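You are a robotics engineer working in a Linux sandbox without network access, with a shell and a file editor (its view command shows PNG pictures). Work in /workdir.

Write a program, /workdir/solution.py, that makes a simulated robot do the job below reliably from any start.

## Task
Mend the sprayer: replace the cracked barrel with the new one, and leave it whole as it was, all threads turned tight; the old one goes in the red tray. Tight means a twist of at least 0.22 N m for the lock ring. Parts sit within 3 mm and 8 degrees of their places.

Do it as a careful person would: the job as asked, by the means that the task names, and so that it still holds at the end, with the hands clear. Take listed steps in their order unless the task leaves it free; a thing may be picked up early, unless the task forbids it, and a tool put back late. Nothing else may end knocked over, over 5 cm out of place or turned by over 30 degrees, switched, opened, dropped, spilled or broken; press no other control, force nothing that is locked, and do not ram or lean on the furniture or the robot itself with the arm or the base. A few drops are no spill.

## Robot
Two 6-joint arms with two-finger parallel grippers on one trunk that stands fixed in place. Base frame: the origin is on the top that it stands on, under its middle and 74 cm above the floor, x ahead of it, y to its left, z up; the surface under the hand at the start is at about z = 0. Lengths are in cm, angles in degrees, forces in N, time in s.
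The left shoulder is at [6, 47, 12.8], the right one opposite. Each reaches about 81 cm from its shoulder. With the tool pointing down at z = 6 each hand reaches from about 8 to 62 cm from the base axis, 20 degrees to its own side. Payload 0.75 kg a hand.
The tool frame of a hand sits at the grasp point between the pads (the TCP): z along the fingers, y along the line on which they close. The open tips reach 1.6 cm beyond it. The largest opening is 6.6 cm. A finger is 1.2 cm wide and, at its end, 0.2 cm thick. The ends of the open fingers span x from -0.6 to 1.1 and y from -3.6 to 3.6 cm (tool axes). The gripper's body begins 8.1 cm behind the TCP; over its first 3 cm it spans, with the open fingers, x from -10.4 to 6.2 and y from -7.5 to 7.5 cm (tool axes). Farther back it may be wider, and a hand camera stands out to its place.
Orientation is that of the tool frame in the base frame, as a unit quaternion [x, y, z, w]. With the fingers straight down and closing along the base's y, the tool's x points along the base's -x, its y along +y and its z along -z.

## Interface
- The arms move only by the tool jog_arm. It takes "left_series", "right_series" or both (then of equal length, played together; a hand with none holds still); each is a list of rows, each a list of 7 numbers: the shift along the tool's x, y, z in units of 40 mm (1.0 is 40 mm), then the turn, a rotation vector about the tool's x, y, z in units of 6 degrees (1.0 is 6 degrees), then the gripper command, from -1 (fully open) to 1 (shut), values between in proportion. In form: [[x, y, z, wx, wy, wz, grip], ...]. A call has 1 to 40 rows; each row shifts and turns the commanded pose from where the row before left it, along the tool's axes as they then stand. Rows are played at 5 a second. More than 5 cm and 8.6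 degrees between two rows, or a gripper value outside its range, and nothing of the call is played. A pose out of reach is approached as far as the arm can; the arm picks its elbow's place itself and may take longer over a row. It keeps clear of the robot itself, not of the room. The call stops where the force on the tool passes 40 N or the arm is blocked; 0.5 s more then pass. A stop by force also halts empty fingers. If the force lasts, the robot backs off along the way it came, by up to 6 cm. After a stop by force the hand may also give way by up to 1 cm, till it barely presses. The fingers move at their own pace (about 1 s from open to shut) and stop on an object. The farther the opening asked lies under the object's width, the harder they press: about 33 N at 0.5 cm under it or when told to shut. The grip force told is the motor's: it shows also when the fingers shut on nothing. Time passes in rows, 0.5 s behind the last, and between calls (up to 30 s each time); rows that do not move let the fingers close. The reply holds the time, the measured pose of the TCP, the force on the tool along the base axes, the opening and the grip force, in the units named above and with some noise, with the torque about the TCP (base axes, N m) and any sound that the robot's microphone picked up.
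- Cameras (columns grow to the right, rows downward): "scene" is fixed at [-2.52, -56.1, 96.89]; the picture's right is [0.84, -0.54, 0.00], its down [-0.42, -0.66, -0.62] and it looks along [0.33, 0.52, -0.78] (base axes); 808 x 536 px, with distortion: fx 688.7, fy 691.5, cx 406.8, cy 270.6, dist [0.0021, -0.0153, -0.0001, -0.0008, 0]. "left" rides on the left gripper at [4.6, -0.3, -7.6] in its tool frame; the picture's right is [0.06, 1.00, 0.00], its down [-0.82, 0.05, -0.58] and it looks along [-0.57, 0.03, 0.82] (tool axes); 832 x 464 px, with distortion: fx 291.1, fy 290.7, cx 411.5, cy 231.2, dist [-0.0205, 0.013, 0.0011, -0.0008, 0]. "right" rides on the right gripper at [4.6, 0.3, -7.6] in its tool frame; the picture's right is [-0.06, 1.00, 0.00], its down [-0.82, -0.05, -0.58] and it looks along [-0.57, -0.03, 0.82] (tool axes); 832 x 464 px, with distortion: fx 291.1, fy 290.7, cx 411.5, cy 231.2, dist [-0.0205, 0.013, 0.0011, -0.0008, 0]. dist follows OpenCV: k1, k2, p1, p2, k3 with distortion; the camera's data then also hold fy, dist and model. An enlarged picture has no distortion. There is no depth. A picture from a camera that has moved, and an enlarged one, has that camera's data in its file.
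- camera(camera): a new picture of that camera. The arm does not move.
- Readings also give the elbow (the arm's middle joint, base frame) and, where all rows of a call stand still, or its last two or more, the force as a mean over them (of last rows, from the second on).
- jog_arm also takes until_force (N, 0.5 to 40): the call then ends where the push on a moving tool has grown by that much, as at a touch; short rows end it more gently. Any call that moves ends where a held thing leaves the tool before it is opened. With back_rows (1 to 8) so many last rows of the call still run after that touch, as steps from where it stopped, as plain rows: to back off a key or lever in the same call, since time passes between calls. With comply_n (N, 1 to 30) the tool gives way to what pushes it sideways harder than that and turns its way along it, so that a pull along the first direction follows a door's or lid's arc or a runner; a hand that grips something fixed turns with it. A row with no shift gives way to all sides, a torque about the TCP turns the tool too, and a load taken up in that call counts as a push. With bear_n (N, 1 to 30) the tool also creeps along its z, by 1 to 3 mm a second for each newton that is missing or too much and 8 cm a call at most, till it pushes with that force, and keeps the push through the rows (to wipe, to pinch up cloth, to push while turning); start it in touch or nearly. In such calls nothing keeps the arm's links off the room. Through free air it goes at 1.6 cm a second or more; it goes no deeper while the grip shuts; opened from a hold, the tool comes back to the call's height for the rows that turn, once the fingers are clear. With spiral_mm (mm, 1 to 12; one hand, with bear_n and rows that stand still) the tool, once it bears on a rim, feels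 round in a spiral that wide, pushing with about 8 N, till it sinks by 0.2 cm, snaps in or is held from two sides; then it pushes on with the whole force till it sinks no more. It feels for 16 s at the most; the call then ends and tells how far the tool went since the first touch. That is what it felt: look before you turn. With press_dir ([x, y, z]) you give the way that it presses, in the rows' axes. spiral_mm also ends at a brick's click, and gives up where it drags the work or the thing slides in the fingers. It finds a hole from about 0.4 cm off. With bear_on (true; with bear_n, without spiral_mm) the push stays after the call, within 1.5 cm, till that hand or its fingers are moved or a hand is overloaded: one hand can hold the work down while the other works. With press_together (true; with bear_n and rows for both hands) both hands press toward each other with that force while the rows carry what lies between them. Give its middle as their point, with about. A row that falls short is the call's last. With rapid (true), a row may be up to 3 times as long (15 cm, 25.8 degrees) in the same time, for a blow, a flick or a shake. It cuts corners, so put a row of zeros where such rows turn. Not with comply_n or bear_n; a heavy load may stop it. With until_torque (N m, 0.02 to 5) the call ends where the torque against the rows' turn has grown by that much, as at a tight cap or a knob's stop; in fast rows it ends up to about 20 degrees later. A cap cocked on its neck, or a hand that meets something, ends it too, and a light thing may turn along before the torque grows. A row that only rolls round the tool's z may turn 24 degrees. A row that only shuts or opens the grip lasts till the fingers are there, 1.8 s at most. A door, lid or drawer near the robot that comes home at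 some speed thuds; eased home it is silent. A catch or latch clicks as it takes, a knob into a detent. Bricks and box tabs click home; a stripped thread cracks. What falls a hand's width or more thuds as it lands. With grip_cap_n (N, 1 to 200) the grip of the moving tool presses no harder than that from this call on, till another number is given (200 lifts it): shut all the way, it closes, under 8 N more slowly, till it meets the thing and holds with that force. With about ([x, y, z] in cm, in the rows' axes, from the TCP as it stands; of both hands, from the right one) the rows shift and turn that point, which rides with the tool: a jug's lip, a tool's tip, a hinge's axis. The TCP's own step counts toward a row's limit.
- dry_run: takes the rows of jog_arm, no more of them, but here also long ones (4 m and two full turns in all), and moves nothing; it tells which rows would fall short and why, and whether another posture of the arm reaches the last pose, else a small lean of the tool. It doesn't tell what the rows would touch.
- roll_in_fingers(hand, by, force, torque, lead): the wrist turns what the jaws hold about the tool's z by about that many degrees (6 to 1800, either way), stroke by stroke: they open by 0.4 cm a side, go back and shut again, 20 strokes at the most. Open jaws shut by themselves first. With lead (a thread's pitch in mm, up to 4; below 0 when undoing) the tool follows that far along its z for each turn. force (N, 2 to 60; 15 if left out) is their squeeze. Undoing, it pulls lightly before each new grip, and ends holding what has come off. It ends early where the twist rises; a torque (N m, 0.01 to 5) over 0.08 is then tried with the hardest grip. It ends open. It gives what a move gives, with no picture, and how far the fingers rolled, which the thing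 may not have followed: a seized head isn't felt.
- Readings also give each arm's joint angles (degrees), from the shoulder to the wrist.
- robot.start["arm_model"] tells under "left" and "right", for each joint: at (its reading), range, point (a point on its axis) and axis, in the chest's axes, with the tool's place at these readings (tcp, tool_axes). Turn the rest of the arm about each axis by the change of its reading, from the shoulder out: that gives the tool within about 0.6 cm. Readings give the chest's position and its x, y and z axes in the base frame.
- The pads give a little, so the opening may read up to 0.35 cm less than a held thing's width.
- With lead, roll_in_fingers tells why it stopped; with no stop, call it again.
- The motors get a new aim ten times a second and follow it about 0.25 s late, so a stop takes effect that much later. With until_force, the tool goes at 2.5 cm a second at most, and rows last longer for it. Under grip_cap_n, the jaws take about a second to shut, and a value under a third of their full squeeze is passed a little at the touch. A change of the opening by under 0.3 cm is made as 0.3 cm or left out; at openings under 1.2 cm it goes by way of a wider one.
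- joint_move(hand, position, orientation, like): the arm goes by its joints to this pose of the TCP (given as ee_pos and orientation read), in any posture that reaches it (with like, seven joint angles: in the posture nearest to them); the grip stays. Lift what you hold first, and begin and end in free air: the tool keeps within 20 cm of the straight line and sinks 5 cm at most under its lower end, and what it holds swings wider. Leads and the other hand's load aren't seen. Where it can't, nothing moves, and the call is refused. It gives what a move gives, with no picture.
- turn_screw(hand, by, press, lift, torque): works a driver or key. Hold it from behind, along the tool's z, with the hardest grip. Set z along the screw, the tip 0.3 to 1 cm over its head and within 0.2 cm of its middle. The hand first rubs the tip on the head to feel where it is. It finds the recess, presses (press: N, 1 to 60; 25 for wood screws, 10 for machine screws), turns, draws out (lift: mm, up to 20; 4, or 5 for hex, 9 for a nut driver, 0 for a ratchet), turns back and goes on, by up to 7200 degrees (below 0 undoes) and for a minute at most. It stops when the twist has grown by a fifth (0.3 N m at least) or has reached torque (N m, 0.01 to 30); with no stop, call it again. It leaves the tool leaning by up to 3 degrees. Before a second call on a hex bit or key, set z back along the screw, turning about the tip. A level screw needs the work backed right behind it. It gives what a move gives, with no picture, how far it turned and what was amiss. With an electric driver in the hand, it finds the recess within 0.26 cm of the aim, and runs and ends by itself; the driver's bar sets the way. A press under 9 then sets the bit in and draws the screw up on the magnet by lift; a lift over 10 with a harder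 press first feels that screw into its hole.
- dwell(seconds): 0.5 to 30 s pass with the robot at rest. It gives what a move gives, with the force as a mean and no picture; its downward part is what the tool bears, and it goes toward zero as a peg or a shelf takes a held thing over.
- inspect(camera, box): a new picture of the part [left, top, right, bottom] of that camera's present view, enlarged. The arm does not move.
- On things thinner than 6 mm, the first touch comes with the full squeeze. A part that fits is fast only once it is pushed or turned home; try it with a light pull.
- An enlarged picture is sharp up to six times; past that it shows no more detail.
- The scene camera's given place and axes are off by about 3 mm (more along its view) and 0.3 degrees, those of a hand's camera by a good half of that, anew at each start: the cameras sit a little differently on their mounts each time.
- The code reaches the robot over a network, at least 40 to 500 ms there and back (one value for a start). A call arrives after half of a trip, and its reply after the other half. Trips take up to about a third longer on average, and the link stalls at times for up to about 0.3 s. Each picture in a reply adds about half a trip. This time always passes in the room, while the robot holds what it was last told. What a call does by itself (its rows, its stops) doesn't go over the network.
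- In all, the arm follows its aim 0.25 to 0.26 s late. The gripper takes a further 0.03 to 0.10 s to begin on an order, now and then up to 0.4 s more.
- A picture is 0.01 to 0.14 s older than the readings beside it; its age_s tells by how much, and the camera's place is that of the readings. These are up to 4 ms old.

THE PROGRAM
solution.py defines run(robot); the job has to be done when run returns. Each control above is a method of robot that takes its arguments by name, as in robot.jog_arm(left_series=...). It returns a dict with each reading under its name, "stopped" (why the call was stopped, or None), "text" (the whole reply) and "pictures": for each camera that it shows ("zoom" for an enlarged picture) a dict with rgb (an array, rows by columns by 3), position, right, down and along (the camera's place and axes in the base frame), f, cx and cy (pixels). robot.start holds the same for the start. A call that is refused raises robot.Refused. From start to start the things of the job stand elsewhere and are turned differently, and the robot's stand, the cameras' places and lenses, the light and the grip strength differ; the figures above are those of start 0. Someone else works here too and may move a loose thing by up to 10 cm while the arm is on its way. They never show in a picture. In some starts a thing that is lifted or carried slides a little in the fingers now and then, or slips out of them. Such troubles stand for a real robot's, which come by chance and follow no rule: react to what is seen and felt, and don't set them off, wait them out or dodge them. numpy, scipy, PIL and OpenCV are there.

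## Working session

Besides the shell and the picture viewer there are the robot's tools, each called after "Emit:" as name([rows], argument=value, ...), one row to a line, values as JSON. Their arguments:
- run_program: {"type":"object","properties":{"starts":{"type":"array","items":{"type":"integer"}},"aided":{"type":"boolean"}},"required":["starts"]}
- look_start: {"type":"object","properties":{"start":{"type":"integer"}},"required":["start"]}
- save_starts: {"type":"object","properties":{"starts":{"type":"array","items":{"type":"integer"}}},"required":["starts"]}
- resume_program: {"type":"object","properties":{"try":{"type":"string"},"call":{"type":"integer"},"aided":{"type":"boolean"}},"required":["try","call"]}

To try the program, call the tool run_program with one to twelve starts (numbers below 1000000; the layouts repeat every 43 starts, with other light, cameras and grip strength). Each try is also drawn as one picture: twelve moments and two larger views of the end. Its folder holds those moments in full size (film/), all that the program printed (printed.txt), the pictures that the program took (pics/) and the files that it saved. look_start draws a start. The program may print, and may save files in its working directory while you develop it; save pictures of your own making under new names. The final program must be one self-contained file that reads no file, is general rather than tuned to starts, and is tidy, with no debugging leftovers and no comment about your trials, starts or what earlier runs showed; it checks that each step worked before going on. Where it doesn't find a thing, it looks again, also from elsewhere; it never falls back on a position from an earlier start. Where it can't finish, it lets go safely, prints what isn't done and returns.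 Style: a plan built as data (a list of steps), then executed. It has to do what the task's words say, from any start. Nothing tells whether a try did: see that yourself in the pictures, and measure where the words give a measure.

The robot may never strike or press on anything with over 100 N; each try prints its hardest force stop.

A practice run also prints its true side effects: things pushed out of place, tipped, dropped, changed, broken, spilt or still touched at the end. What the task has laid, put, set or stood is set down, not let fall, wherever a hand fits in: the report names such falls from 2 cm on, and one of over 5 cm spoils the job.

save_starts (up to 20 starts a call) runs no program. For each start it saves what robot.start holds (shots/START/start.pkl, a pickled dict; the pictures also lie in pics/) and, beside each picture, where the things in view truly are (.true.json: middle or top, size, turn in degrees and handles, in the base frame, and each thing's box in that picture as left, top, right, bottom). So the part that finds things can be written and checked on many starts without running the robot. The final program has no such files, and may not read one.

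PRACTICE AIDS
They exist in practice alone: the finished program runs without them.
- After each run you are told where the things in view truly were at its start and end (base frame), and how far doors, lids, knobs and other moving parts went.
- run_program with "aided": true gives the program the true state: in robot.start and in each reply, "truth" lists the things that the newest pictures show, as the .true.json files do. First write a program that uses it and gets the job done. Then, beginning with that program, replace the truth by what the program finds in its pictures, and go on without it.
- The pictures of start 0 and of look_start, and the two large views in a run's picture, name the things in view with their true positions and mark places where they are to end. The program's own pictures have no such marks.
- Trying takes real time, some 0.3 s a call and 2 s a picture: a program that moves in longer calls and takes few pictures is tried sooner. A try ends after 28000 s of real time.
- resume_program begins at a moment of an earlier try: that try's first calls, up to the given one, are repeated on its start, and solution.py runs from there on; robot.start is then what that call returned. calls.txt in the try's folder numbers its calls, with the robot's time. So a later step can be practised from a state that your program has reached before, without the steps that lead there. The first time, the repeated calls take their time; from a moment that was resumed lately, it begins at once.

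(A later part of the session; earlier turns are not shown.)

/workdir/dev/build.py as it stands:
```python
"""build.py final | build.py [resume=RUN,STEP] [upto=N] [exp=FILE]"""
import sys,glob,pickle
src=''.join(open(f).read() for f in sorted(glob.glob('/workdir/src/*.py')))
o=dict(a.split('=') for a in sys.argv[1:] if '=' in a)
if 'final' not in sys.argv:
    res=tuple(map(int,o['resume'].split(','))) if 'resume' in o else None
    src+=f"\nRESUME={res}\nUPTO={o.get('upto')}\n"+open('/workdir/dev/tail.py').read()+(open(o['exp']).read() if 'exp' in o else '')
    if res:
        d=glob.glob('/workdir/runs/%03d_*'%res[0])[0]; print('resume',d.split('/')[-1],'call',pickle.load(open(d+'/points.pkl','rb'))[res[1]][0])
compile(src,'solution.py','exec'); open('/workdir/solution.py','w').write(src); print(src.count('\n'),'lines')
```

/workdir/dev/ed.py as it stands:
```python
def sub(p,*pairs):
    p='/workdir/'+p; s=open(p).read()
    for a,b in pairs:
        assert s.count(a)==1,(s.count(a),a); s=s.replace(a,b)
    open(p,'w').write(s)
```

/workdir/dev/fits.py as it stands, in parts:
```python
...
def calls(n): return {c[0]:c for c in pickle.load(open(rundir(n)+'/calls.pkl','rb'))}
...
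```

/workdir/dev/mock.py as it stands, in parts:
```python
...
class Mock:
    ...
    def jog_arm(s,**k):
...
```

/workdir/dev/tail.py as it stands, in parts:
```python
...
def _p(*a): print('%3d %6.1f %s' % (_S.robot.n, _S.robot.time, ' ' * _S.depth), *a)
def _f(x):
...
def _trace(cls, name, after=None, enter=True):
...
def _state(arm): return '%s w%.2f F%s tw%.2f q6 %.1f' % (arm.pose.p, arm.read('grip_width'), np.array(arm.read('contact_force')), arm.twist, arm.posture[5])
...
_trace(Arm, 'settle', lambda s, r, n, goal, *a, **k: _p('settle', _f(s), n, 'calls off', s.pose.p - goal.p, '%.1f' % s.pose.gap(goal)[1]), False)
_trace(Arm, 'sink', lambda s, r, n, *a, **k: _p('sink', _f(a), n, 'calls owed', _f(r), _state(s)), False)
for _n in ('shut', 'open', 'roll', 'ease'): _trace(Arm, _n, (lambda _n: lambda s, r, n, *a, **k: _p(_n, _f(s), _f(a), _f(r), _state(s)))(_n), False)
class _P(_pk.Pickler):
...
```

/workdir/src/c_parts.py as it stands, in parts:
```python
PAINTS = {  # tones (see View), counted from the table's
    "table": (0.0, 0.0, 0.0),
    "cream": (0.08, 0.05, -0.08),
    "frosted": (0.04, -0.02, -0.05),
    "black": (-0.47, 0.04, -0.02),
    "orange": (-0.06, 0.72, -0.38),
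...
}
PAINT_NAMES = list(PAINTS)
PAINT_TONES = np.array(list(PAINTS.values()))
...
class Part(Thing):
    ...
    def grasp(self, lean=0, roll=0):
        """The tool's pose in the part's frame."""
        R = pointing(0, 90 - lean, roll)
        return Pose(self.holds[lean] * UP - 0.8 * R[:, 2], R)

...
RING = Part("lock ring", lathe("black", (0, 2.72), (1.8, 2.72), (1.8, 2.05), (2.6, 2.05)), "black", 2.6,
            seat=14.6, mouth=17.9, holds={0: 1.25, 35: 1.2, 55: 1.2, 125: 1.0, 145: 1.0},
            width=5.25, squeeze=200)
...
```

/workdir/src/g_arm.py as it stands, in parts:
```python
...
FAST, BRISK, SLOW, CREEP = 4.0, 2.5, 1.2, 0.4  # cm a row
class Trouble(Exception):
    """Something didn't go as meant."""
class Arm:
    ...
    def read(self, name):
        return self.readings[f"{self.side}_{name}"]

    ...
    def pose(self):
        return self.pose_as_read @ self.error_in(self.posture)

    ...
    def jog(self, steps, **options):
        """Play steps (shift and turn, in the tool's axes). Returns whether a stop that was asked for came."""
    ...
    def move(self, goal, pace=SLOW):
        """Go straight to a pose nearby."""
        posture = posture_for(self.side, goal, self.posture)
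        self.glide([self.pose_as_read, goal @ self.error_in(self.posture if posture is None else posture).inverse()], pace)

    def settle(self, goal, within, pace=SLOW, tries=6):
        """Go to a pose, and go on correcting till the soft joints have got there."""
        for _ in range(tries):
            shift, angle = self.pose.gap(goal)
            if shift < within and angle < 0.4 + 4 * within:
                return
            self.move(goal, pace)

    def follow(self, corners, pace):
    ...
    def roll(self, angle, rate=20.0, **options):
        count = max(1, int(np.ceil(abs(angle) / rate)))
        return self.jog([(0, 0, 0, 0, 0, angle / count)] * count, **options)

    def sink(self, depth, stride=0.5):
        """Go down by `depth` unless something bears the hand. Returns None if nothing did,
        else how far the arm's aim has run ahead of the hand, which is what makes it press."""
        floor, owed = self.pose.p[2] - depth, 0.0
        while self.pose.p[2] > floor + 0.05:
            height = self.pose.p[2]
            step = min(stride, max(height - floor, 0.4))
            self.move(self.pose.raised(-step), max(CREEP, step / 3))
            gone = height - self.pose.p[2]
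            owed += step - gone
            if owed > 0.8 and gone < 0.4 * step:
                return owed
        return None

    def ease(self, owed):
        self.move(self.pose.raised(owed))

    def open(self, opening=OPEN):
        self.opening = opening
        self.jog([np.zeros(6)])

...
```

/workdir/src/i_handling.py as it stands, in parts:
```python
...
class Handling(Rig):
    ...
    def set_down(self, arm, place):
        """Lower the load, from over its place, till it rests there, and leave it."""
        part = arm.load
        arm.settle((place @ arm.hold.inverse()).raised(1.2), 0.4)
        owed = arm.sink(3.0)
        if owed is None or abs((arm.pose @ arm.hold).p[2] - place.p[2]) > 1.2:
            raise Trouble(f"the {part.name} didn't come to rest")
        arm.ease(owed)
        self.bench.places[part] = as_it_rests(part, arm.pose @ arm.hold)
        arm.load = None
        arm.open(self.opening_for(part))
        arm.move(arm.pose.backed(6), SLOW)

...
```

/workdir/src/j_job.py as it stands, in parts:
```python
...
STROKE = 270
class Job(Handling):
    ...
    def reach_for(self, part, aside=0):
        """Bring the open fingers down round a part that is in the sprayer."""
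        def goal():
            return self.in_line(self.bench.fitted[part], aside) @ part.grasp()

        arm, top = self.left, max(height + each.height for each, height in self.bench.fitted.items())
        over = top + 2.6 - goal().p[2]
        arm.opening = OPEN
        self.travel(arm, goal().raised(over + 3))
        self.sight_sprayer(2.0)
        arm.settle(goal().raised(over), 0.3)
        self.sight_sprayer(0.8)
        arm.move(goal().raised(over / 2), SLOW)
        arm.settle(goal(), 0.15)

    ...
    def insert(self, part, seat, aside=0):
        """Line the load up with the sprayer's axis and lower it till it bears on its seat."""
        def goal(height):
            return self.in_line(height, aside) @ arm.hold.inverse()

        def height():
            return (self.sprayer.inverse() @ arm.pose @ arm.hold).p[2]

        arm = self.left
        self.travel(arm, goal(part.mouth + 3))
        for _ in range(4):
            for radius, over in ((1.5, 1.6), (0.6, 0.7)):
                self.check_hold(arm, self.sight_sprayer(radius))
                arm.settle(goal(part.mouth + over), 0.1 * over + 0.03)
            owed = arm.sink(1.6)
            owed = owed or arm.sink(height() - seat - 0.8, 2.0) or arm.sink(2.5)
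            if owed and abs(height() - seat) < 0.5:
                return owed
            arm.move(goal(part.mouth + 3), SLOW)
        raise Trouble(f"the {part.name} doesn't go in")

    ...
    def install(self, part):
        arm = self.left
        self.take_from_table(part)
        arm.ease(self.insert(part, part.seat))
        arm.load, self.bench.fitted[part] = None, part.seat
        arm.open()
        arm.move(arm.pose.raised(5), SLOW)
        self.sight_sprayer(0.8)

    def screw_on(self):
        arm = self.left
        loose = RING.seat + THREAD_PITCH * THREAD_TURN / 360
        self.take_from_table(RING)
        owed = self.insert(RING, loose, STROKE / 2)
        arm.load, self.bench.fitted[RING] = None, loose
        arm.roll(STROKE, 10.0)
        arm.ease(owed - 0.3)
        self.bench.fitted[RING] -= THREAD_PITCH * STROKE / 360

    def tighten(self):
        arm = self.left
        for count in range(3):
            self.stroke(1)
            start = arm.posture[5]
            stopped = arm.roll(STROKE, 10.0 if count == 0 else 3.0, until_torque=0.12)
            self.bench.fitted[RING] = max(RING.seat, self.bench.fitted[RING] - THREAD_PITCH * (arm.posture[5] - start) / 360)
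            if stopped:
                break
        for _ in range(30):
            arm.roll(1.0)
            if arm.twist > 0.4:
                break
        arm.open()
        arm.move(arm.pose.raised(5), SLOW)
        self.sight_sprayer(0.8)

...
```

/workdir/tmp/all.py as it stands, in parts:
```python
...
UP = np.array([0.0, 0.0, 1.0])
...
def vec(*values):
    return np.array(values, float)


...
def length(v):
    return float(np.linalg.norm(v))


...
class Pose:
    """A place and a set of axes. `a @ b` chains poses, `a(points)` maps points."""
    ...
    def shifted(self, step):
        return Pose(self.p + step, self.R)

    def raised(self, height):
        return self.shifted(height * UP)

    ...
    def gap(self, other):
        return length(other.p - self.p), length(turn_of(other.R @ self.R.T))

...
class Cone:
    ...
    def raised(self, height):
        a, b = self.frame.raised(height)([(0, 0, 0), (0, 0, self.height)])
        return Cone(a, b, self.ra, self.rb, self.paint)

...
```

View /workdir/runs/013_start0/film.png

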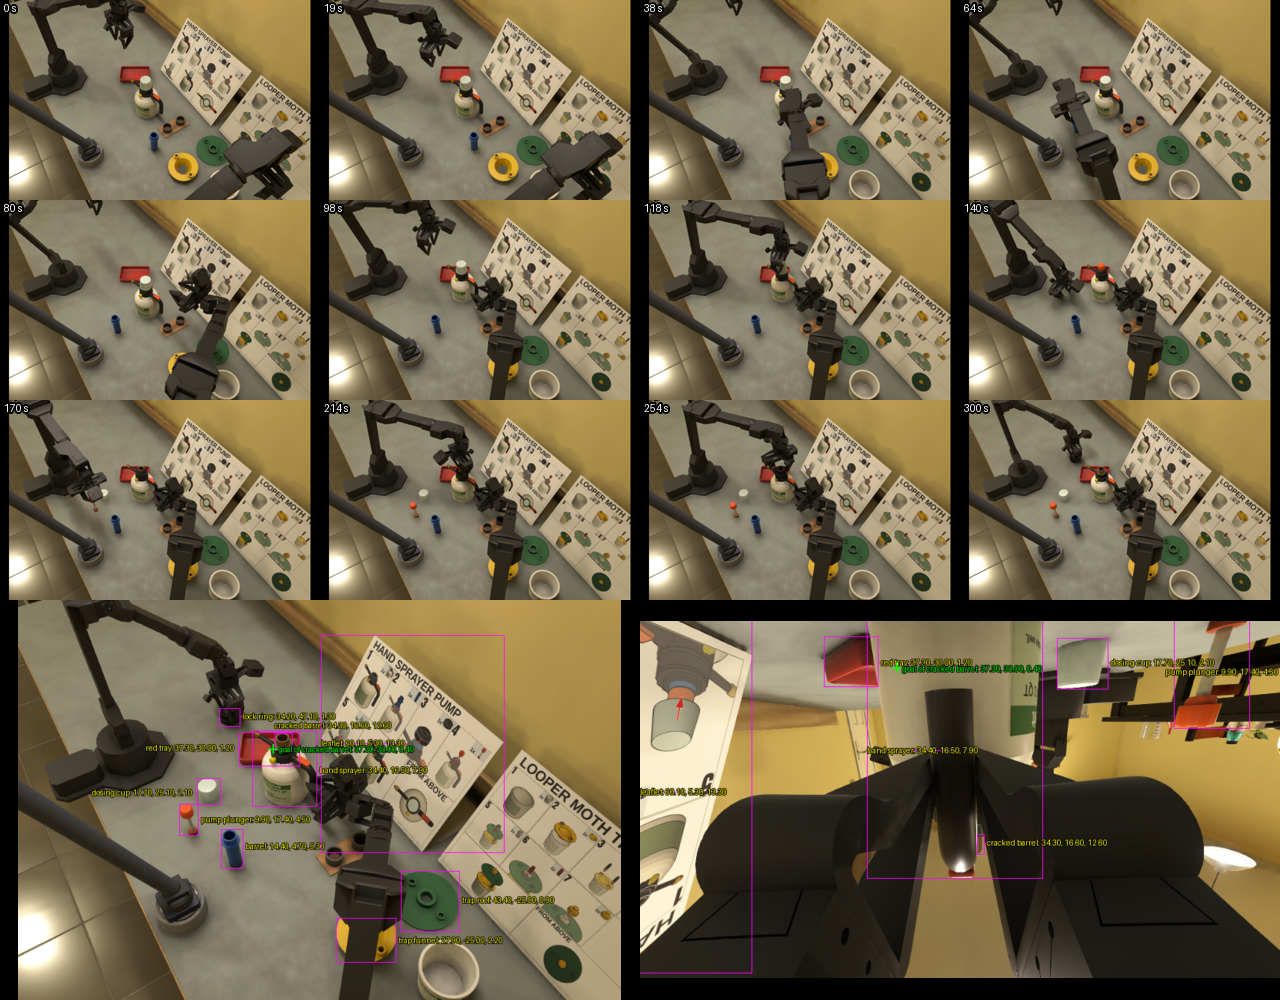

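```bash
cd /workdir/dev && cat > cl.py <<'EOF'
"""cl.py RUN from to : calls with pose, force"""
from fits import *
C=calls(int(sys.argv[1])); t0=0
for k in range(int(sys.argv[2]),int(sys.argv[3])+1):
    if k not in C: continue
    n,name,kw,r=C[k]
    if isinstance(r,str): print(k,name,r); continue
    h='left' if 'left_series' in kw or kw.get('hand')=='left' or kw.get('camera')=='left' else 'right'
    rows=np.array(kw.get(h+'_series',np.zeros((0,7)))); o={a:b for a,b in kw.items() if 'series' not in a}
    if h+'_ee_pos' not in r: print(k,name,o); continue
    print(k,'%.1f'%r['time'],name[:3],h[0],len(rows),rows[:,:6].sum(0)*(4,4,4,6,6,6),o or '','->',np.array(r[h+'_ee_pos']),'F',np.array(r[h+'_contact_force']),'M',np.array(r[h+'_moment']),'w',r[h+'_grip_width'],'q6',r[h+'_joint angles'][6],(r['stopped'] or '')[:70])
EOF
python3 cl.py 13 24 34; python3 cl.py 13 64 76; python3 cl.py 13 86 97; python3 cl.py 13 147 155;  python3 cl.py 13 98 108; python3 cl.py 13 137 145
```

```text
24 54.5 jog r 17 [ -3.46  17.48  -2.09  -0.81  -2.14 -89.48]  -> [14.41  5.06 16.93] F [ -2.3 -17.7  -5.6] M [0.32 0.02 0.03] w 2.81 q6 -7.4 
25 camera {'camera': 'right'}
26 57.6 jog r 6 [ 0.15  0.27  5.21 -0.24  0.9  -0.69]  -> [14.41  5.05 11.89] F [0.1 3.9 3.2] M [-0.36 -0.02 -0.03] w 2.81 q6 -8.0 
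27 59.2 jog r 3 [ 0.    0.02  0.5  -0.   -0.   -0.02]  -> [14.4   5.04 11.5 ] F [0.8 3.9 3.4] M [-0.35 -0.02 -0.08] w 2.81 q6 -8.0 
28 60.9 jog r 3 [ 0.    0.02  0.5  -0.   -0.   -0.01]  -> [14.4   5.05 11.11] F [0.3 3.  4.6] M [-0.34  0.05 -0.03] w 2.81 q6 -8.0 
29 62.6 jog r 3 [ 0.01  0.02  0.5  -0.    0.   -0.02]  -> [14.41  5.07 10.6 ] F [-0.5 -2.8  2. ] M [-0.28  0.    0.01] w 2.81 q6 -8.0 
30 64.2 jog r 3 [ 0.01  0.02  0.5  -0.   -0.   -0.02]  -> [14.41  5.17 10.31] F [1.7 6.9 8.8] M [-0.48  0.11 -0.01] w 2.81 q6 -8.0 
31 65.8 jog r 3 [ 0.01  0.02  0.5  -0.   -0.   -0.02]  -> [14.37  5.26 10.3 ] F [ 1.4  8.2 15.8] M [-0.59  0.21 -0.02] w 2.81 q6 -8.0 
32 67.5 jog r 3 [-0.02 -0.03 -0.91  0.   -0.    0.03]  -> [14.34  5.02 10.32] F [ -2.2 -14.5  -1.7] M [ 0.38 -0.03  0.01] w 2.81 q6 -8.0 
33 69.5 jog r 1 [0. 0. 0. 0. 0. 0.]  -> [14.33  4.95 10.32] F [-2.1 -8.9 -3.7] M [ 0.35 -0.1   0.03] w 5.72 q6 -8.0 
34 71.9 jog r 7 [-0.02 -0.12 -6.    0.    0.    0.21]  -> [14.34  5.03 16.2 ] F [ -2.1 -16.   -4.7] M [ 0.28 -0.11  0.03] w 5.72 q6 -8.2 
64 130.1 jog l 14 [16.27 -8.49 17.28 -0.12  0.07 12.81]  -> [18.21 24.68  7.6 ] F [ 3.8 -7.8  0.1] M [ 0.24  0.11 -0.02] w 4.71 q6 -1.8 
65 camera {'camera': 'left'}
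66 132.8 jog l 5 [ 0.36 -0.16  3.81  0.38  0.59  0.33]  -> [18.01 24.84  4.17] F [ 0.4 -1.3  4.5] M [ 0.22  0.1  -0.03] w 4.71 q6 -1.7 
67 134.0 jog l 1 [ 0.17 -0.04  0.38  0.4   1.26  0.08]  -> [17.89 24.98  3.69] F [-0.5 -0.5  2.6] M [-0.02 -0.09 -0.08] w 4.71 q6 -2.3 
68 135.5 jog l 3 [-0.  -0.   0.5  0.  -0.   0. ]  -> [17.87 24.98  3.26] F [ 0.2 -0.8  5. ] M [ 0.26  0.06 -0.09] w 4.71 q6 -2.4 
69 137.1 jog l 3 [-0.01 -0.    0.5   0.   -0.    0.  ]  -> [17.84 25.03  2.75] F [ 0.  -1.3  4.7] M [ 0.25  0.05 -0.11] w 4.71 q6 -2.4 
70 138.7 jog l 3 [-0.01 -0.    0.5   0.   -0.    0.  ]  -> [17.87 25.06  2.43] F [-1.8  1.6 12.6] M [ 0.35  0.07 -0.07] w 4.73 q6 -2.4 
71 140.4 jog l 3 [-0.  -0.   0.5  0.  -0.   0. ]  -> [17.91 24.94  2.04] F [ 1.2  0.6 14. ] M [ 0.32  0.1  -0.06] w 4.77 q6 -2.4 
72 142.0 jog l 3 [-0.  -0.   0.5  0.  -0.   0. ]  -> [17.98 24.81  1.64] F [-0.6  0.3 14.8] M [ 0.32  0.14 -0.03] w 4.81 q6 -2.4 
73 143.6 jog l 3 [-0.  -0.   0.5  0.  -0.   0. ]  -> [18.01 24.82  1.54] F [-3.   5.1 37.9] M [ 0.76 -0.32  0.06] w 4.81 q6 -2.2 
74 145.3 jog l 3 [-0.    0.   -0.85 -0.   -0.   -0.01]  -> [17.99 24.85  1.55] F [ 1.5 -2.6  2.3] M [-0.22 -0.31 -0.05] w 4.81 q6 -2.8 
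75 146.8 jog l 1 [0. 0. 0. 0. 0. 0.]  -> [17.35 24.73  1.6 ] F [-3.4  0.6  2.8] M [-0.18 -0.22 -0.03] w 6.55 q6 -2.9 
76 149.3 jog l 7 [-0.01  0.03 -5.99 -0.03  0.   -0.04]  -> [17.62 25.36  6.82] F [ 0.5 -1.6 -7.7] M [-0.3  -0.08  0.05] w 6.59 q6 -2.7 
86 170.2 jog l 19 [  8.86 -20.87  15.02   0.31  -0.56  42.97]  -> [10.31 16.74 13.47] F [ 1.5 -9.9  1.4] M [0.2  0.07 0.03] w 2.68 q6 -10.6 
87 camera {'camera': 'left'}
88 173.1 jog l 5 [ 0.2  -0.52  3.56 -0.14  0.83  0.63]  -> [ 9.86 17.02 10.35] F [-0.7 -1.7  4.5] M [ 0.25 -0.04 -0.01] w 2.68 q6 -10.3 
89 174.3 jog l 1 [ 0.02 -0.01  0.45  0.04  0.99 -0.34]  -> [ 9.84 17.07  9.89] F [-0.1  0.1  4.2] M [0.22 0.08 0.08] w 2.68 q6 -9.9 
90 175.9 jog l 3 [-0.01 -0.01  0.5   0.   -0.    0.  ]  -> [ 9.83 17.02  9.43] F [ 0.  -1.3  4.3] M [0.24 0.08 0.1 ] w 2.68 q6 -9.9 
91 177.6 jog l 3 [-0.01 -0.01  0.5   0.   -0.    0.  ]  -> [ 9.83 17.07  8.95] F [ 0.5 -2.8  4.2] M [0.25 0.11 0.05] w 2.68 q6 -9.9 
92 179.2 jog l 3 [-0.01 -0.01  0.5   0.   -0.    0.  ]  -> [ 9.84 17.02  8.54] F [ 0.3 -1.5  4.9] M [0.22 0.15 0.02] w 2.68 q6 -9.9 
93 180.9 jog l 3 [-0.01 -0.01  0.5   0.   -0.    0.  ]  -> [ 9.84 16.87  8.48] F [ 0.2 -1.8 18.9] M [0.47 0.19 0.01] w 2.68 q6 -9.9 
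94 182.5 jog l 3 [-0.01 -0.01  0.5   0.   -0.    0.  ]  -> [ 9.87 16.53  8.47] F [ 0.3 -1.  25.3] M [0.4  0.16 0.05] w 2.68 q6 -9.9 
95 184.1 jog l 3 [-0.    0.03 -1.08 -0.    0.   -0.01]  -> [ 9.84 17.04  8.46] F [-0.5 -1.3  1.6] M [-0.43  0.04  0.06] w 2.68 q6 -9.9 
96 185.6 jog l 1 [0. 0. 0. 0. 0. 0.]  -> [ 9.83 17.11  8.44] F [-0.7  2.1  0.6] M [-0.25 -0.02 -0.02] w 5.66 q6 -9.9 
97 188.0 jog l 7 [-0.    0.03 -5.99 -0.02  0.   -0.04]  -> [ 9.81 17.2  13.54] F [ 0.  -0.4 -7. ] M [-0.25 -0.08  0.01] w 5.66 q6 -10.0 
147 287.5 jog l 24 [ 16.05  25.31  15.19   0.57   0.06 -46.78]  -> [34.06 46.56  6.99] F [ 9.6 -0.1 -0.7] M [ 0.08  0.22 -0.05] w 5.38 q6 -4.6 
148 camera {'camera': 'left'}
149 290.3 jog l 5 [ 0.22  0.52  3.94 -1.02  0.12  0.16]  -> [34.04 47.02  3.51] F [ 2.2 -0.8  4.6] M [-0.1   0.26  0.02] w 5.38 q6 -4.5 
150 291.5 jog l 1 [ 0.17  0.01  0.47 -0.08  0.78 -0.18]  -> [33.97 47.06  3.05] F [ 1.7 -0.4  4.5] M [-0.07  0.19  0.08] w 5.38 q6 -3.8 
151 293.2 jog l 3 [ 0.   0.   0.5  0.  -0.   0. ]  -> [33.91 47.06  2.47] F [1.9 0.4 3.9] M [-0.08  0.24  0.07] w 5.38 q6 -3.8 
152 294.8 jog l 3 [ 0.  -0.   0.5  0.  -0.   0. ]  -> [33.91 47.08  2.11] F [1.2 0.  4.1] M [-0.04  0.25  0.09] w 5.38 q6 -3.8 
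153 296.5 jog l 3 [ 0.  -0.   0.5  0.  -0.   0. ]  -> [33.94 47.07  1.86] F [-1.  -0.5 15.2] M [0.25 0.34 0.11] w 5.38 q6 -3.4 
154 298.0 jog l 3 [ 0.01 -0.    0.5   0.   -0.    0.  ]  -> [34.12 47.08  1.74] F [-6.5 -0.4 27.8] M [-0.03  0.38  0.06] w 5.38 q6 -3.7 
155 299.9 jog l 3 [ 0.01 -0.    0.5   0.   -0.    0.  ]  -> [34.25 47.07  1.63] F [-3.2 -0.2  5.6] M [-0.28 -0.2  -0.02] w 5.38 q6 -4.2 stopped in row 3 (left hand): the force on the tool passed its limit a
98 192.1 jog l 14 [14.33 13.1  -9.71 -1.17 -1.91 91.61]  -> [34.42 16.95 23.75] F [-8.4  8.2 -6.3] M [-0.14 -0.24  0.06] w 6.57 q6 -138.8 
99 camera {'camera': 'left'}
100 195.1 jog l 5 [0.13 0.25 3.5  0.64 0.58 0.51]  -> [34.69 16.5  20.79] F [ 0.7 -0.7  4.1] M [0.13 0.25 0.01] w 6.57 q6 -139.2 
101 196.4 jog l 1 [-0.17 -0.16  0.54  0.62  0.01 -0.17]  -> [34.57 16.65 19.92] F [ 4.9 -3.6  5.4] M [ 0.11  0.22 -0.01] w 6.57 q6 -138.9 
102 197.8 jog l 1 [-0.03 -0.02 -0.33 -0.07  0.04 -0.29]  -> [34.5  16.66 19.9 ] F [ 0.7  0.2 -1.7] M [-0.26 -0.1  -0.03] w 6.57 q6 -138.5 
103 199.1 jog l 1 [ 0.04 -0.01 -0.35 -0.18  0.16  0.17]  -> [34.4  16.77 19.9 ] F [-3.8  4.1 -5.1] M [-0.12 -0.25 -0.05] w 6.57 q6 -138.8 
104 200.2 jog l 1 [ 0.15  0.08 -0.35 -0.5   0.52 -0.18]  -> [34.48 16.63 20.2 ] F [-2.9  3.4 -5.4] M [-0.18 -0.11  0.04] w 6.57 q6 -138.6 
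105 camera {'camera': 'left'}
106 202.9 jog l 4 [ 0.06 -0.08  1.83 -0.22  0.02  0.06]  -> [34.69 16.5  18.99] F [ 4.5 -4.9  3.9] M [0.25 0.13 0.01] w 6.57 q6 -138.7 
107 204.8 jog l 4 [-0.19 -0.21  2.54  0.32 -0.58  0.08]  -> [34.64 16.78 16.71] F [ 1.8 -2.6  4.2] M [ 0.26  0.09 -0.01] w 6.57 q6 -139.0 
108 206.0 jog l 1 [-0.09  0.07  0.27  0.55 -0.6   0.08]  -> [34.61 16.84 16.42] F [-1.4  3.3  0.7] M [-0.22 -0.18  0.04] w 6.57 q6 -139.0 
137 camera {'camera': 'left'}
138 269.4 jog l 3 [ 0.06 -0.04  1.67 -0.14  0.08 -0.25]  -> [34.16 16.59 18.79] F [ 8.5 -8.   4.5] M [0.21 0.12 0.  ] w 6.59 q6 -3.7 
139 271.2 jog l 4 [-0.08  0.11  1.74 -0.08 -0.07 -0.34]  -> [34.23 16.57 17.54] F [ 4.8 -4.8  4.5] M [0.12 0.25 0.02] w 6.59 q6 -3.1 
140 272.4 jog l 1 [-0.01  0.07  0.49  0.26  0.65  0.28]  -> [34.13 16.57 17.22] F [ 1.7 -2.8  3.8] M [0.29 0.14 0.01] w 6.59 q6 -3.1 
141 273.7 jog l 1 [-0.08  0.15  0.17  0.06  0.49  0.13]  -> [34.2  16.69 16.85] F [-5.4  5.8 -1.7] M [-0.22 -0.15  0.  ] w 6.59 q6 -3.9 
142 275.0 jog l 1 [-0.13  0.02 -0.2  -0.03 -0.23 -0.24]  -> [34.24 16.69 16.84] F [-6.3  5.5 -2.7] M [ 0.13 -0.02 -0.06] w 6.59 q6 -3.8 
143 276.2 jog l 1 [-0.1  -0.01 -0.21 -0.12 -0.43 -0.24]  -> [34.28 16.7  16.87] F [-4.3  3.8 -3.4] M [0.12 0.06 0.  ] w 6.59 q6 -3.6 
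144 277.5 jog l 1 [-0.09 -0.05 -0.18 -0.23 -0.39  0.02]  -> [34.37 16.73 16.88] F [-4.2  5.7 -3.6] M [0.1  0.27 0.  ] w 6.59 q6 -3.0 
145 279.2 jog l 2 [0. 0. 0. 0. 0. 0.] {'grip_cap_n': 200} -> [34.33 16.53 17.01] F [-1.1  1.   0.6] M [0.22 0.06 0.02] w 5.38 q6 -3.3 
```

```bash
cd /workdir && cat > solution.py <<'EOF'
import numpy as np
def run(robot):
    h='right'
    def go(rows,g=1,**k):
        r=robot.jog_arm(**{h+'_series':[[0,0,z/4,0,0,0,g] for z in rows]},**k)
        print('%.1f'%r['time'],rows,k,r[h+'_ee_pos'],r[h+'_contact_force'],r[h+'_grip_width'],[l for l in r['text'].split('\n') if l and not l.startswith(('left_','right_','chest','time')) and 'joints allow' not in l])
    go([0],bear_n=3); go([0,0]); go([-.5]*4)
    go([0]*3,bear_n=3); go([0,0]); go([-.5]*4)
    go([0]*10,bear_n=3); go([0,0]); go([-.5]*4)
    go([0]*10,bear_n=1); go([0,0]); go([-.5]*4)
    go([.3]*3);go([.2]*15,until_force=5); go([0,0]); go([-.5]*4)
    go([.2]*15,until_force=5); go([0,0]); go([-.5]*8)
    go([0]*3,bear_n=2); go([0]*3,bear_n=2); go([0],g=-.7); go([0,0],g=-.7)
EOF
grep -n . runs/013_start0/calls.txt | sed -n 24,30p | cut -c1-150
```

```text
24:24 54.5 s jog_arm
25:25 55.0 s camera
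26:26 57.6 s jog_arm
27:27 59.2 s jog_arm
28:28 60.9 s jog_arm
29:29 62.6 s jog_arm
30:30 64.2 s jog_arm
```

Emit:
resume_program(try="013_start0", call=26)

```text
start 0: the program ran to its end; ended at 101 s after 23 calls; force stops 0; side effects: none; picture: runs/014_start0/film.png
truly, at the start (base frame, cm): hand sprayer middle [31.4, 7.7, 7.9], turned -76.0 degrees; barrel middle [23.5, -10.9, 5.3], turned 38.0 degrees; dosing cup middle [31.4, 7.8, 18.5], turned -76.0 degrees; lock ring middle [31.4, 7.8, 15.9], turned -76.0 degrees; scrap top [37.3, 30.0, 0.4], turned -123.0 degrees; trap bucket middle [34.4, -40.0, 4.3], turned -90.0 degrees; lure basket middle [28.9, -57.5, 2.2], turned -90.0 degrees; red tray middle [37.3, 30.0, 1.2], turned -123.0 degrees; trap funnel middle [27.9, -25.0, 2.2], turned -90.0 degrees; leaflet middle [61.5, -40.0, 13.3], turned -90.0 degrees; trap roof middle [43.4, -25.0, 0.9], turned -90.0 degrees; leaflet middle [60.1, 5.3, 13.3], turned -91.0 degrees
truly, at the end (base frame, cm): hand sprayer middle [31.4, 7.7, 7.9], turned -76.0 degrees; barrel middle [21.0, 0.8, 1.8], turned 85.0 degrees; dosing cup middle [31.4, 7.8, 18.5], turned -76.0 degrees; lock ring middle [31.4, 7.8, 15.9], turned -76.0 degrees; scrap top [37.3, 30.0, 0.4], turned -123.0 degrees; trap funnel middle [27.9, -25.0, 2.2], turned -90.0 degrees; red tray middle [37.3, 30.0, 1.2], turned -123.0 degrees
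58.8 [0] {'bear_n': 3} [14.42, 5.08, 11.77] [-0.1, 2.7, 3.1] 2.81 []
60.2 [0, 0] {} [14.41, 5.08, 11.73] [1.4, 3.1, 3.6] 2.81 []
62.0 [-0.5, -0.5, -0.5, -0.5] {} [14.4, 4.9, 12.98] [-0.5, -10.0, -4.6] 2.81 []
63.6 [0, 0, 0] {'bear_n': 3} [14.34, 5.09, 13.06] [1.0, 4.2, 2.9] 2.81 []
65.0 [0, 0] {} [14.34, 5.09, 13.03] [0.9, 4.8, 4.2] 2.81 []
66.8 [-0.5, -0.5, -0.5, -0.5] {} [14.31, 4.99, 14.69] [-1.9, -13.1, -4.8] 2.81 []
69.8 [0, 0, 0, 0, 0, 0, 0, 0, 0, 0] {'bear_n': 3} [14.32, 5.04, 12.63] [1.0, 6.9, 2.8] 2.81 []
71.3 [0, 0] {} [14.31, 5.04, 12.6] [0.8, 5.8, 2.8] 2.81 []
73.1 [-0.5, -0.5, -0.5, -0.5] {} [14.31, 5.02, 14.44] [-2.1, -12.8, -4.8] 2.81 []
76.0 [0, 0, 0, 0, 0, 0, 0, 0, 0, 0] {'bear_n': 1} [14.3, 5.09, 13.95] [1.6, 6.0, 3.6] 2.81 []
77.5 [0, 0] {} [14.3, 5.08, 13.93] [0.8, 5.0, 2.8] 2.81 []
79.3 [-0.5, -0.5, -0.5, -0.5] {} [14.28, 4.95, 15.59] [-1.3, -13.1, -5.1] 2.81 []
81.0 [0.3, 0.3, 0.3] {} [14.29, 5.1, 15.17] [1.6, 5.8, 3.7] 2.81 []
85.0 [0.2, 0.2, 0.2, 0.2, 0.2, 0.2, 0.2, 0.2, 0.2, 0.2, 0.2, 0.2, 0.2, 0.2, 0.2] {'until_force': 5} [14.3, 5.11, 12.13] [2.1, 4.6, 3.4] 2.81 []
86.4 [0, 0] {} [14.29, 5.05, 11.95] [0.9, 5.9, 3.2] 2.81 []
88.2 [-0.5, -0.5, -0.5, -0.5] {} [14.28, 4.98, 13.53] [-1.8, -10.4, -4.9] 2.77 []
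90.1 [0.2, 0.2, 0.2, 0.2, 0.2, 0.2, 0.2, 0.2, 0.2, 0.2, 0.2, 0.2, 0.2, 0.2, 0.2] {'until_force': 5} [14.28, 5.05, 13.43] [-0.5, -0.7, -0.9] 2.77 ["stopped in row 4 (right hand): the force on the tool changed by as much as was asked; the commanded pose now lies on the row's line, as far along as the tool got"]
91.6 [0, 0] {} [14.27, 5.05, 13.44] [-0.5, -0.4, -1.1] 2.77 []
94.1 [-0.5, -0.5, -0.5, -0.5, -0.5, -0.5, -0.5, -0.5] {} [14.26, 5.0, 17.87] [-3.6, -18.8, -6.1] 2.77 []
95.7 [0, 0, 0] {'bear_n': 2} [14.29, 5.04, 17.68] [0.3, 4.2, 4.1] 2.77 []
97.3 [0, 0, 0] {'bear_n': 2} [14.26, 5.14, 17.29] [0.0, 3.7, 3.6] 2.77 []
99.3 [0] {} [14.26, 5.14, 17.27] [-0.9, -6.1, -2.8] 5.57 []
100.7 [0, 0] {} [14.26, 5.14, 17.28] [-1.1, -4.8, -2.6] 5.57 []
```

```bash
cd /workdir && python3 - <<'EOF'
s=open('solution.py').read()
s=s[:s.index("    go([0],bear_n=3)")]+"""    go([0]*12,bear_n=5); go([0,0]); go([-.5]*4)
    go([0]*15,bear_n=3); go([0]*8,bear_n=3); go([0,0]); go([-.5]*4)
    go([0]*12,bear_n=8); go([0,0]); go([-.5]*4)
    go([.3]*2);go([.2]*15,until_force=5); go([0,0]); go([-.5]*4)
    go([.4]*2);go([.2]*15,until_force=7); go([0,0]); go([-.5]*4)
    go([.2]*15,bear_n=3); go([0,0]); go([-.5]*4)
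    go([0]*15,bear_n=5); go([0],g=-.7); go([0,0],g=-.7)
"""
open('solution.py','w').write(s)
EOF
```

```text
(no output)
```

Emit:
resume_program(try="013_start0", call=26)

```text
start 0: the program ran to its end; ended at 111 s after 24 calls; force stops 0; side effects: none; picture: runs/015_start0/film.png
truly, at the start (base frame, cm): hand sprayer middle [31.4, 7.7, 7.9], turned -76.0 degrees; barrel middle [23.5, -10.9, 5.3], turned 38.0 degrees; dosing cup middle [31.4, 7.8, 18.5], turned -76.0 degrees; lock ring middle [31.4, 7.8, 15.9], turned -76.0 degrees; scrap top [37.3, 30.0, 0.4], turned -123.0 degrees; trap bucket middle [34.4, -40.0, 4.3], turned -90.0 degrees; lure basket middle [28.9, -57.5, 2.2], turned -90.0 degrees; red tray middle [37.3, 30.0, 1.2], turned -123.0 degrees; trap funnel middle [27.9, -25.0, 2.2], turned -90.0 degrees; leaflet middle [61.5, -40.0, 13.3], turned -90.0 degrees; trap roof middle [43.4, -25.0, 0.9], turned -90.0 degrees; leaflet middle [60.1, 5.3, 13.3], turned -91.0 degrees
truly, at the end (base frame, cm): hand sprayer middle [31.4, 7.7, 7.9], turned -76.0 degrees; barrel middle [14.5, 5.0, 5.3], turned 129.0 degrees; dosing cup middle [31.4, 7.8, 18.5], turned -76.0 degrees; lock ring middle [31.4, 7.8, 15.9], turned -76.0 degrees; scrap top [37.3, 30.0, 0.4], turned -123.0 degrees; trap funnel middle [27.9, -25.0, 2.2], turned -90.0 degrees; red tray middle [37.3, 30.0, 1.2], turned -123.0 degrees; trap roof middle [43.4, -25.0, 0.9], turned -90.0 degrees; leaflet middle [60.1, 5.3, 13.3], turned -91.0 degrees
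61.0 [0, 0, 0, 0, 0, 0, 0, 0, 0, 0, 0, 0] {'bear_n': 5} [14.37, 5.23, 10.29] [-0.2, -3.0, 3.4] 2.81 []
62.4 [0, 0] {} [14.37, 5.22, 10.29] [-0.3, -2.3, 4.0] 2.81 []
64.2 [-0.5, -0.5, -0.5, -0.5] {} [14.34, 4.91, 11.5] [-1.5, -11.0, -3.8] 2.81 []
68.3 [0, 0, 0, 0, 0, 0, 0, 0, 0, 0, 0, 0, 0, 0, 0] {'bear_n': 3} [14.36, 5.14, 10.28] [-0.9, -4.6, 3.0] 2.81 []
71.0 [0, 0, 0, 0, 0, 0, 0, 0] {'bear_n': 3} [14.36, 5.14, 10.28] [-0.4, -0.7, 6.0] 2.81 []
72.4 [0, 0] {} [14.36, 5.14, 10.28] [0.3, -1.6, 5.4] 2.81 []
74.2 [-0.5, -0.5, -0.5, -0.5] {} [14.32, 4.99, 11.46] [-2.1, -12.9, -3.8] 2.81 []
77.7 [0, 0, 0, 0, 0, 0, 0, 0, 0, 0, 0, 0] {'bear_n': 8} [14.35, 5.22, 10.3] [0.4, 0.1, 9.7] 2.81 []
79.2 [0, 0] {} [14.35, 5.22, 10.3] [0.6, 0.8, 8.1] 2.81 []
81.2 [-0.5, -0.5, -0.5, -0.5] {} [14.38, 5.06, 11.52] [-2.0, -12.3, -2.6] 2.81 []
82.6 [0.3, 0.3] {} [14.38, 5.09, 11.25] [0.4, 3.0, 3.4] 2.81 []
85.1 [0.2, 0.2, 0.2, 0.2, 0.2, 0.2, 0.2, 0.2, 0.2, 0.2, 0.2, 0.2, 0.2, 0.2, 0.2] {'until_force': 5} [14.37, 5.06, 10.31] [-1.2, -10.5, -2.9] 2.81 ["stopped in row 8 (right hand): the force on the tool changed by as much as was asked; the commanded pose now lies on the row's line, as far along as the tool got"]
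86.5 [0, 0] {} [14.36, 5.01, 10.32] [-0.8, -9.5, -3.2] 2.81 []
88.3 [-0.5, -0.5, -0.5, -0.5] {} [14.37, 5.0, 11.92] [-1.6, -7.7, -5.0] 2.81 []
89.9 [0.4, 0.4] {} [14.37, 5.13, 11.68] [1.2, 6.7, 3.3] 2.81 []
93.2 [0.2, 0.2, 0.2, 0.2, 0.2, 0.2, 0.2, 0.2, 0.2, 0.2, 0.2, 0.2, 0.2, 0.2, 0.2] {'until_force': 7} [14.36, 5.13, 10.3] [-1.2, -10.7, -2.3] 2.81 ["stopped in row 12 (right hand): the force on the tool changed by as much as was asked; the commanded pose now lies on the row's line, as far along as the tool got"]
94.6 [0, 0] {} [14.34, 5.05, 10.5] [-2.6, -14.2, -2.7] 2.81 []
96.4 [-0.5, -0.5, -0.5, -0.5] {} [14.33, 4.99, 11.97] [-1.2, -8.9, -5.0] 2.81 []
100.4 [0.2, 0.2, 0.2, 0.2, 0.2, 0.2, 0.2, 0.2, 0.2, 0.2, 0.2, 0.2, 0.2, 0.2, 0.2] {'bear_n': 3} [14.39, 5.27, 10.29] [0.1, 3.3, 12.4] 2.81 []
101.8 [0, 0] {} [14.39, 5.28, 10.29] [0.0, 2.3, 12.5] 2.81 []
103.5 [-0.5, -0.5, -0.5, -0.5] {} [14.35, 5.0, 10.91] [-2.4, -11.5, -3.5] 2.81 []
107.6 [0, 0, 0, 0, 0, 0, 0, 0, 0, 0, 0, 0, 0, 0, 0] {'bear_n': 5} [14.38, 5.23, 10.32] [0.1, 0.1, 7.3] 2.81 []
109.7 [0] {} [14.38, 5.18, 10.33] [-0.6, -9.8, -3.2] 5.6 []
111.1 [0, 0] {} [14.38, 5.19, 10.35] [-1.1, -9.0, -1.5] 5.6 []
```

```bash
cd /workdir && cat > tmp/e.py <<'EOF'
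import sys; sys.path.insert(0,'/workdir/dev')
from ed import sub
s=open('/workdir/src/g_arm.py').read()
a=s.index('    def sink(self'); b=s.index('    def open(self')
sub('src/g_arm.py',(s[a:b],'''    def bear(self, force, seconds, way=-UP, **options):
        """Creep one way for so long, pushing no harder than `force`. Returns how far the hand went."""
        start = self.pose
        self.jog([np.zeros(6)] * int(5 * seconds), bear_n=force, press_dir=(way @ start.R).tolist(), **options)
        return float((self.pose.p - start.p) @ way)

    def sink(self, depth, force):
        """Go down till something bears the hand, by about `depth` at the most."""
        while depth > 0:
            seconds = np.clip(1.0 + depth / (0.4 * force), 1.2, 4.0)
            gone = self.bear(force, seconds)
            depth -= gone
            if gone < 0.08 * force * seconds:
                return

'''),
('''        for _ in range(tries):
            shift, angle = self.pose.gap(goal)
            if shift < within and angle < 0.4 + 4 * within:
                return
            self.move(goal, pace)
''','''        before = None
        for _ in range(tries):
            miss = goal.p - self.pose.p
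            if length(miss * (1, 1, 0.6)) < within and self.pose.gap(goal)[1] < 0.4 + 4 * within:
                return
            stuck = np.zeros(3) if before is None else (miss * before > 0.7 * before ** 2) & (np.abs(before) < 0.6)
            self.move(goal.shifted(stuck * miss.clip(-0.25, 0.25)), pace)
            before = miss
'''))
sub('src/c_parts.py',
("return Pose(self.holds[lean] * UP - 0.8 * R[:, 2], R)","return Pose(self.holds[lean] * UP - R @ PAD, R)"),
("PAINT_NAMES = list(PAINTS)","PAD = vec(0.15, 0, 0.8)  # where the fingers take a part, in the tool's axes\nPAINT_NAMES = list(PAINTS)"))
sub('src/i_handling.py',
('''        owed = arm.sink(3.0)
        if owed is None or abs((arm.pose @ arm.hold).p[2] - place.p[2]) > 1.2:
            raise Trouble(f"the {part.name} didn't come to rest")
        arm.ease(owed)
''','''        arm.sink(3.0, 3.0)
        if abs((arm.pose @ arm.hold).p[2] - place.p[2]) > 1.0:
            raise Trouble(f"the {part.name} didn't come to rest")
'''))
sub('src/j_job.py',
('''        arm.settle(goal().raised(over), 0.3)
''','''        arm.move(goal().raised(over), SLOW)
'''),
('''            owed = arm.sink(1.6)
            owed = owed or arm.sink(height() - seat - 0.8, 2.0) or arm.sink(2.5)
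            if owed and abs(height() - seat) < 0.5:
                return owed
''','''            arm.sink(height() - seat + 1.0, 4.0)
            if abs(height() - seat) < 0.5:
                return
'''),
("        arm.ease(self.insert(part, part.seat))\n","        self.insert(part, part.seat)\n"),
('''        owed = self.insert(RING, loose, STROKE / 2)
        arm.load, self.bench.fitted[RING] = None, loose
        arm.roll(STROKE, 10.0)
        arm.ease(owed - 0.3)
''','''        self.insert(RING, loose, STROKE / 2)
        arm.load, self.bench.fitted[RING] = None, loose
        arm.roll(STROKE, 10.0, bear_n=3.0)
'''),
('''            stopped = arm.roll(STROKE, 10.0 if count == 0 else 3.0, until_torque=0.12)
''','''            stopped = arm.roll(STROKE, 10.0, until_torque=0.12) if count == 0 else any(arm.roll(30, 3.0, until_torque=0.12) for _ in range(9))
'''))
sub('dev/tail.py',
("""_trace(Arm, 'sink', lambda s, r, n, *a, **k: _p('sink', _f(a), n, 'calls owed', _f(r), _state(s)), False)\n""",""),
("('shut', 'open', 'roll', 'ease')","('shut', 'open', 'roll', 'bear')"))
EOF
python3 tmp/e.py && python3 dev/build.py resume=13,7
```

```text
resume 013_start0 call 132
1688 lines
```

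```bash
cd /workdir && python3 dev/build.py
```

```text
1688 lines
```

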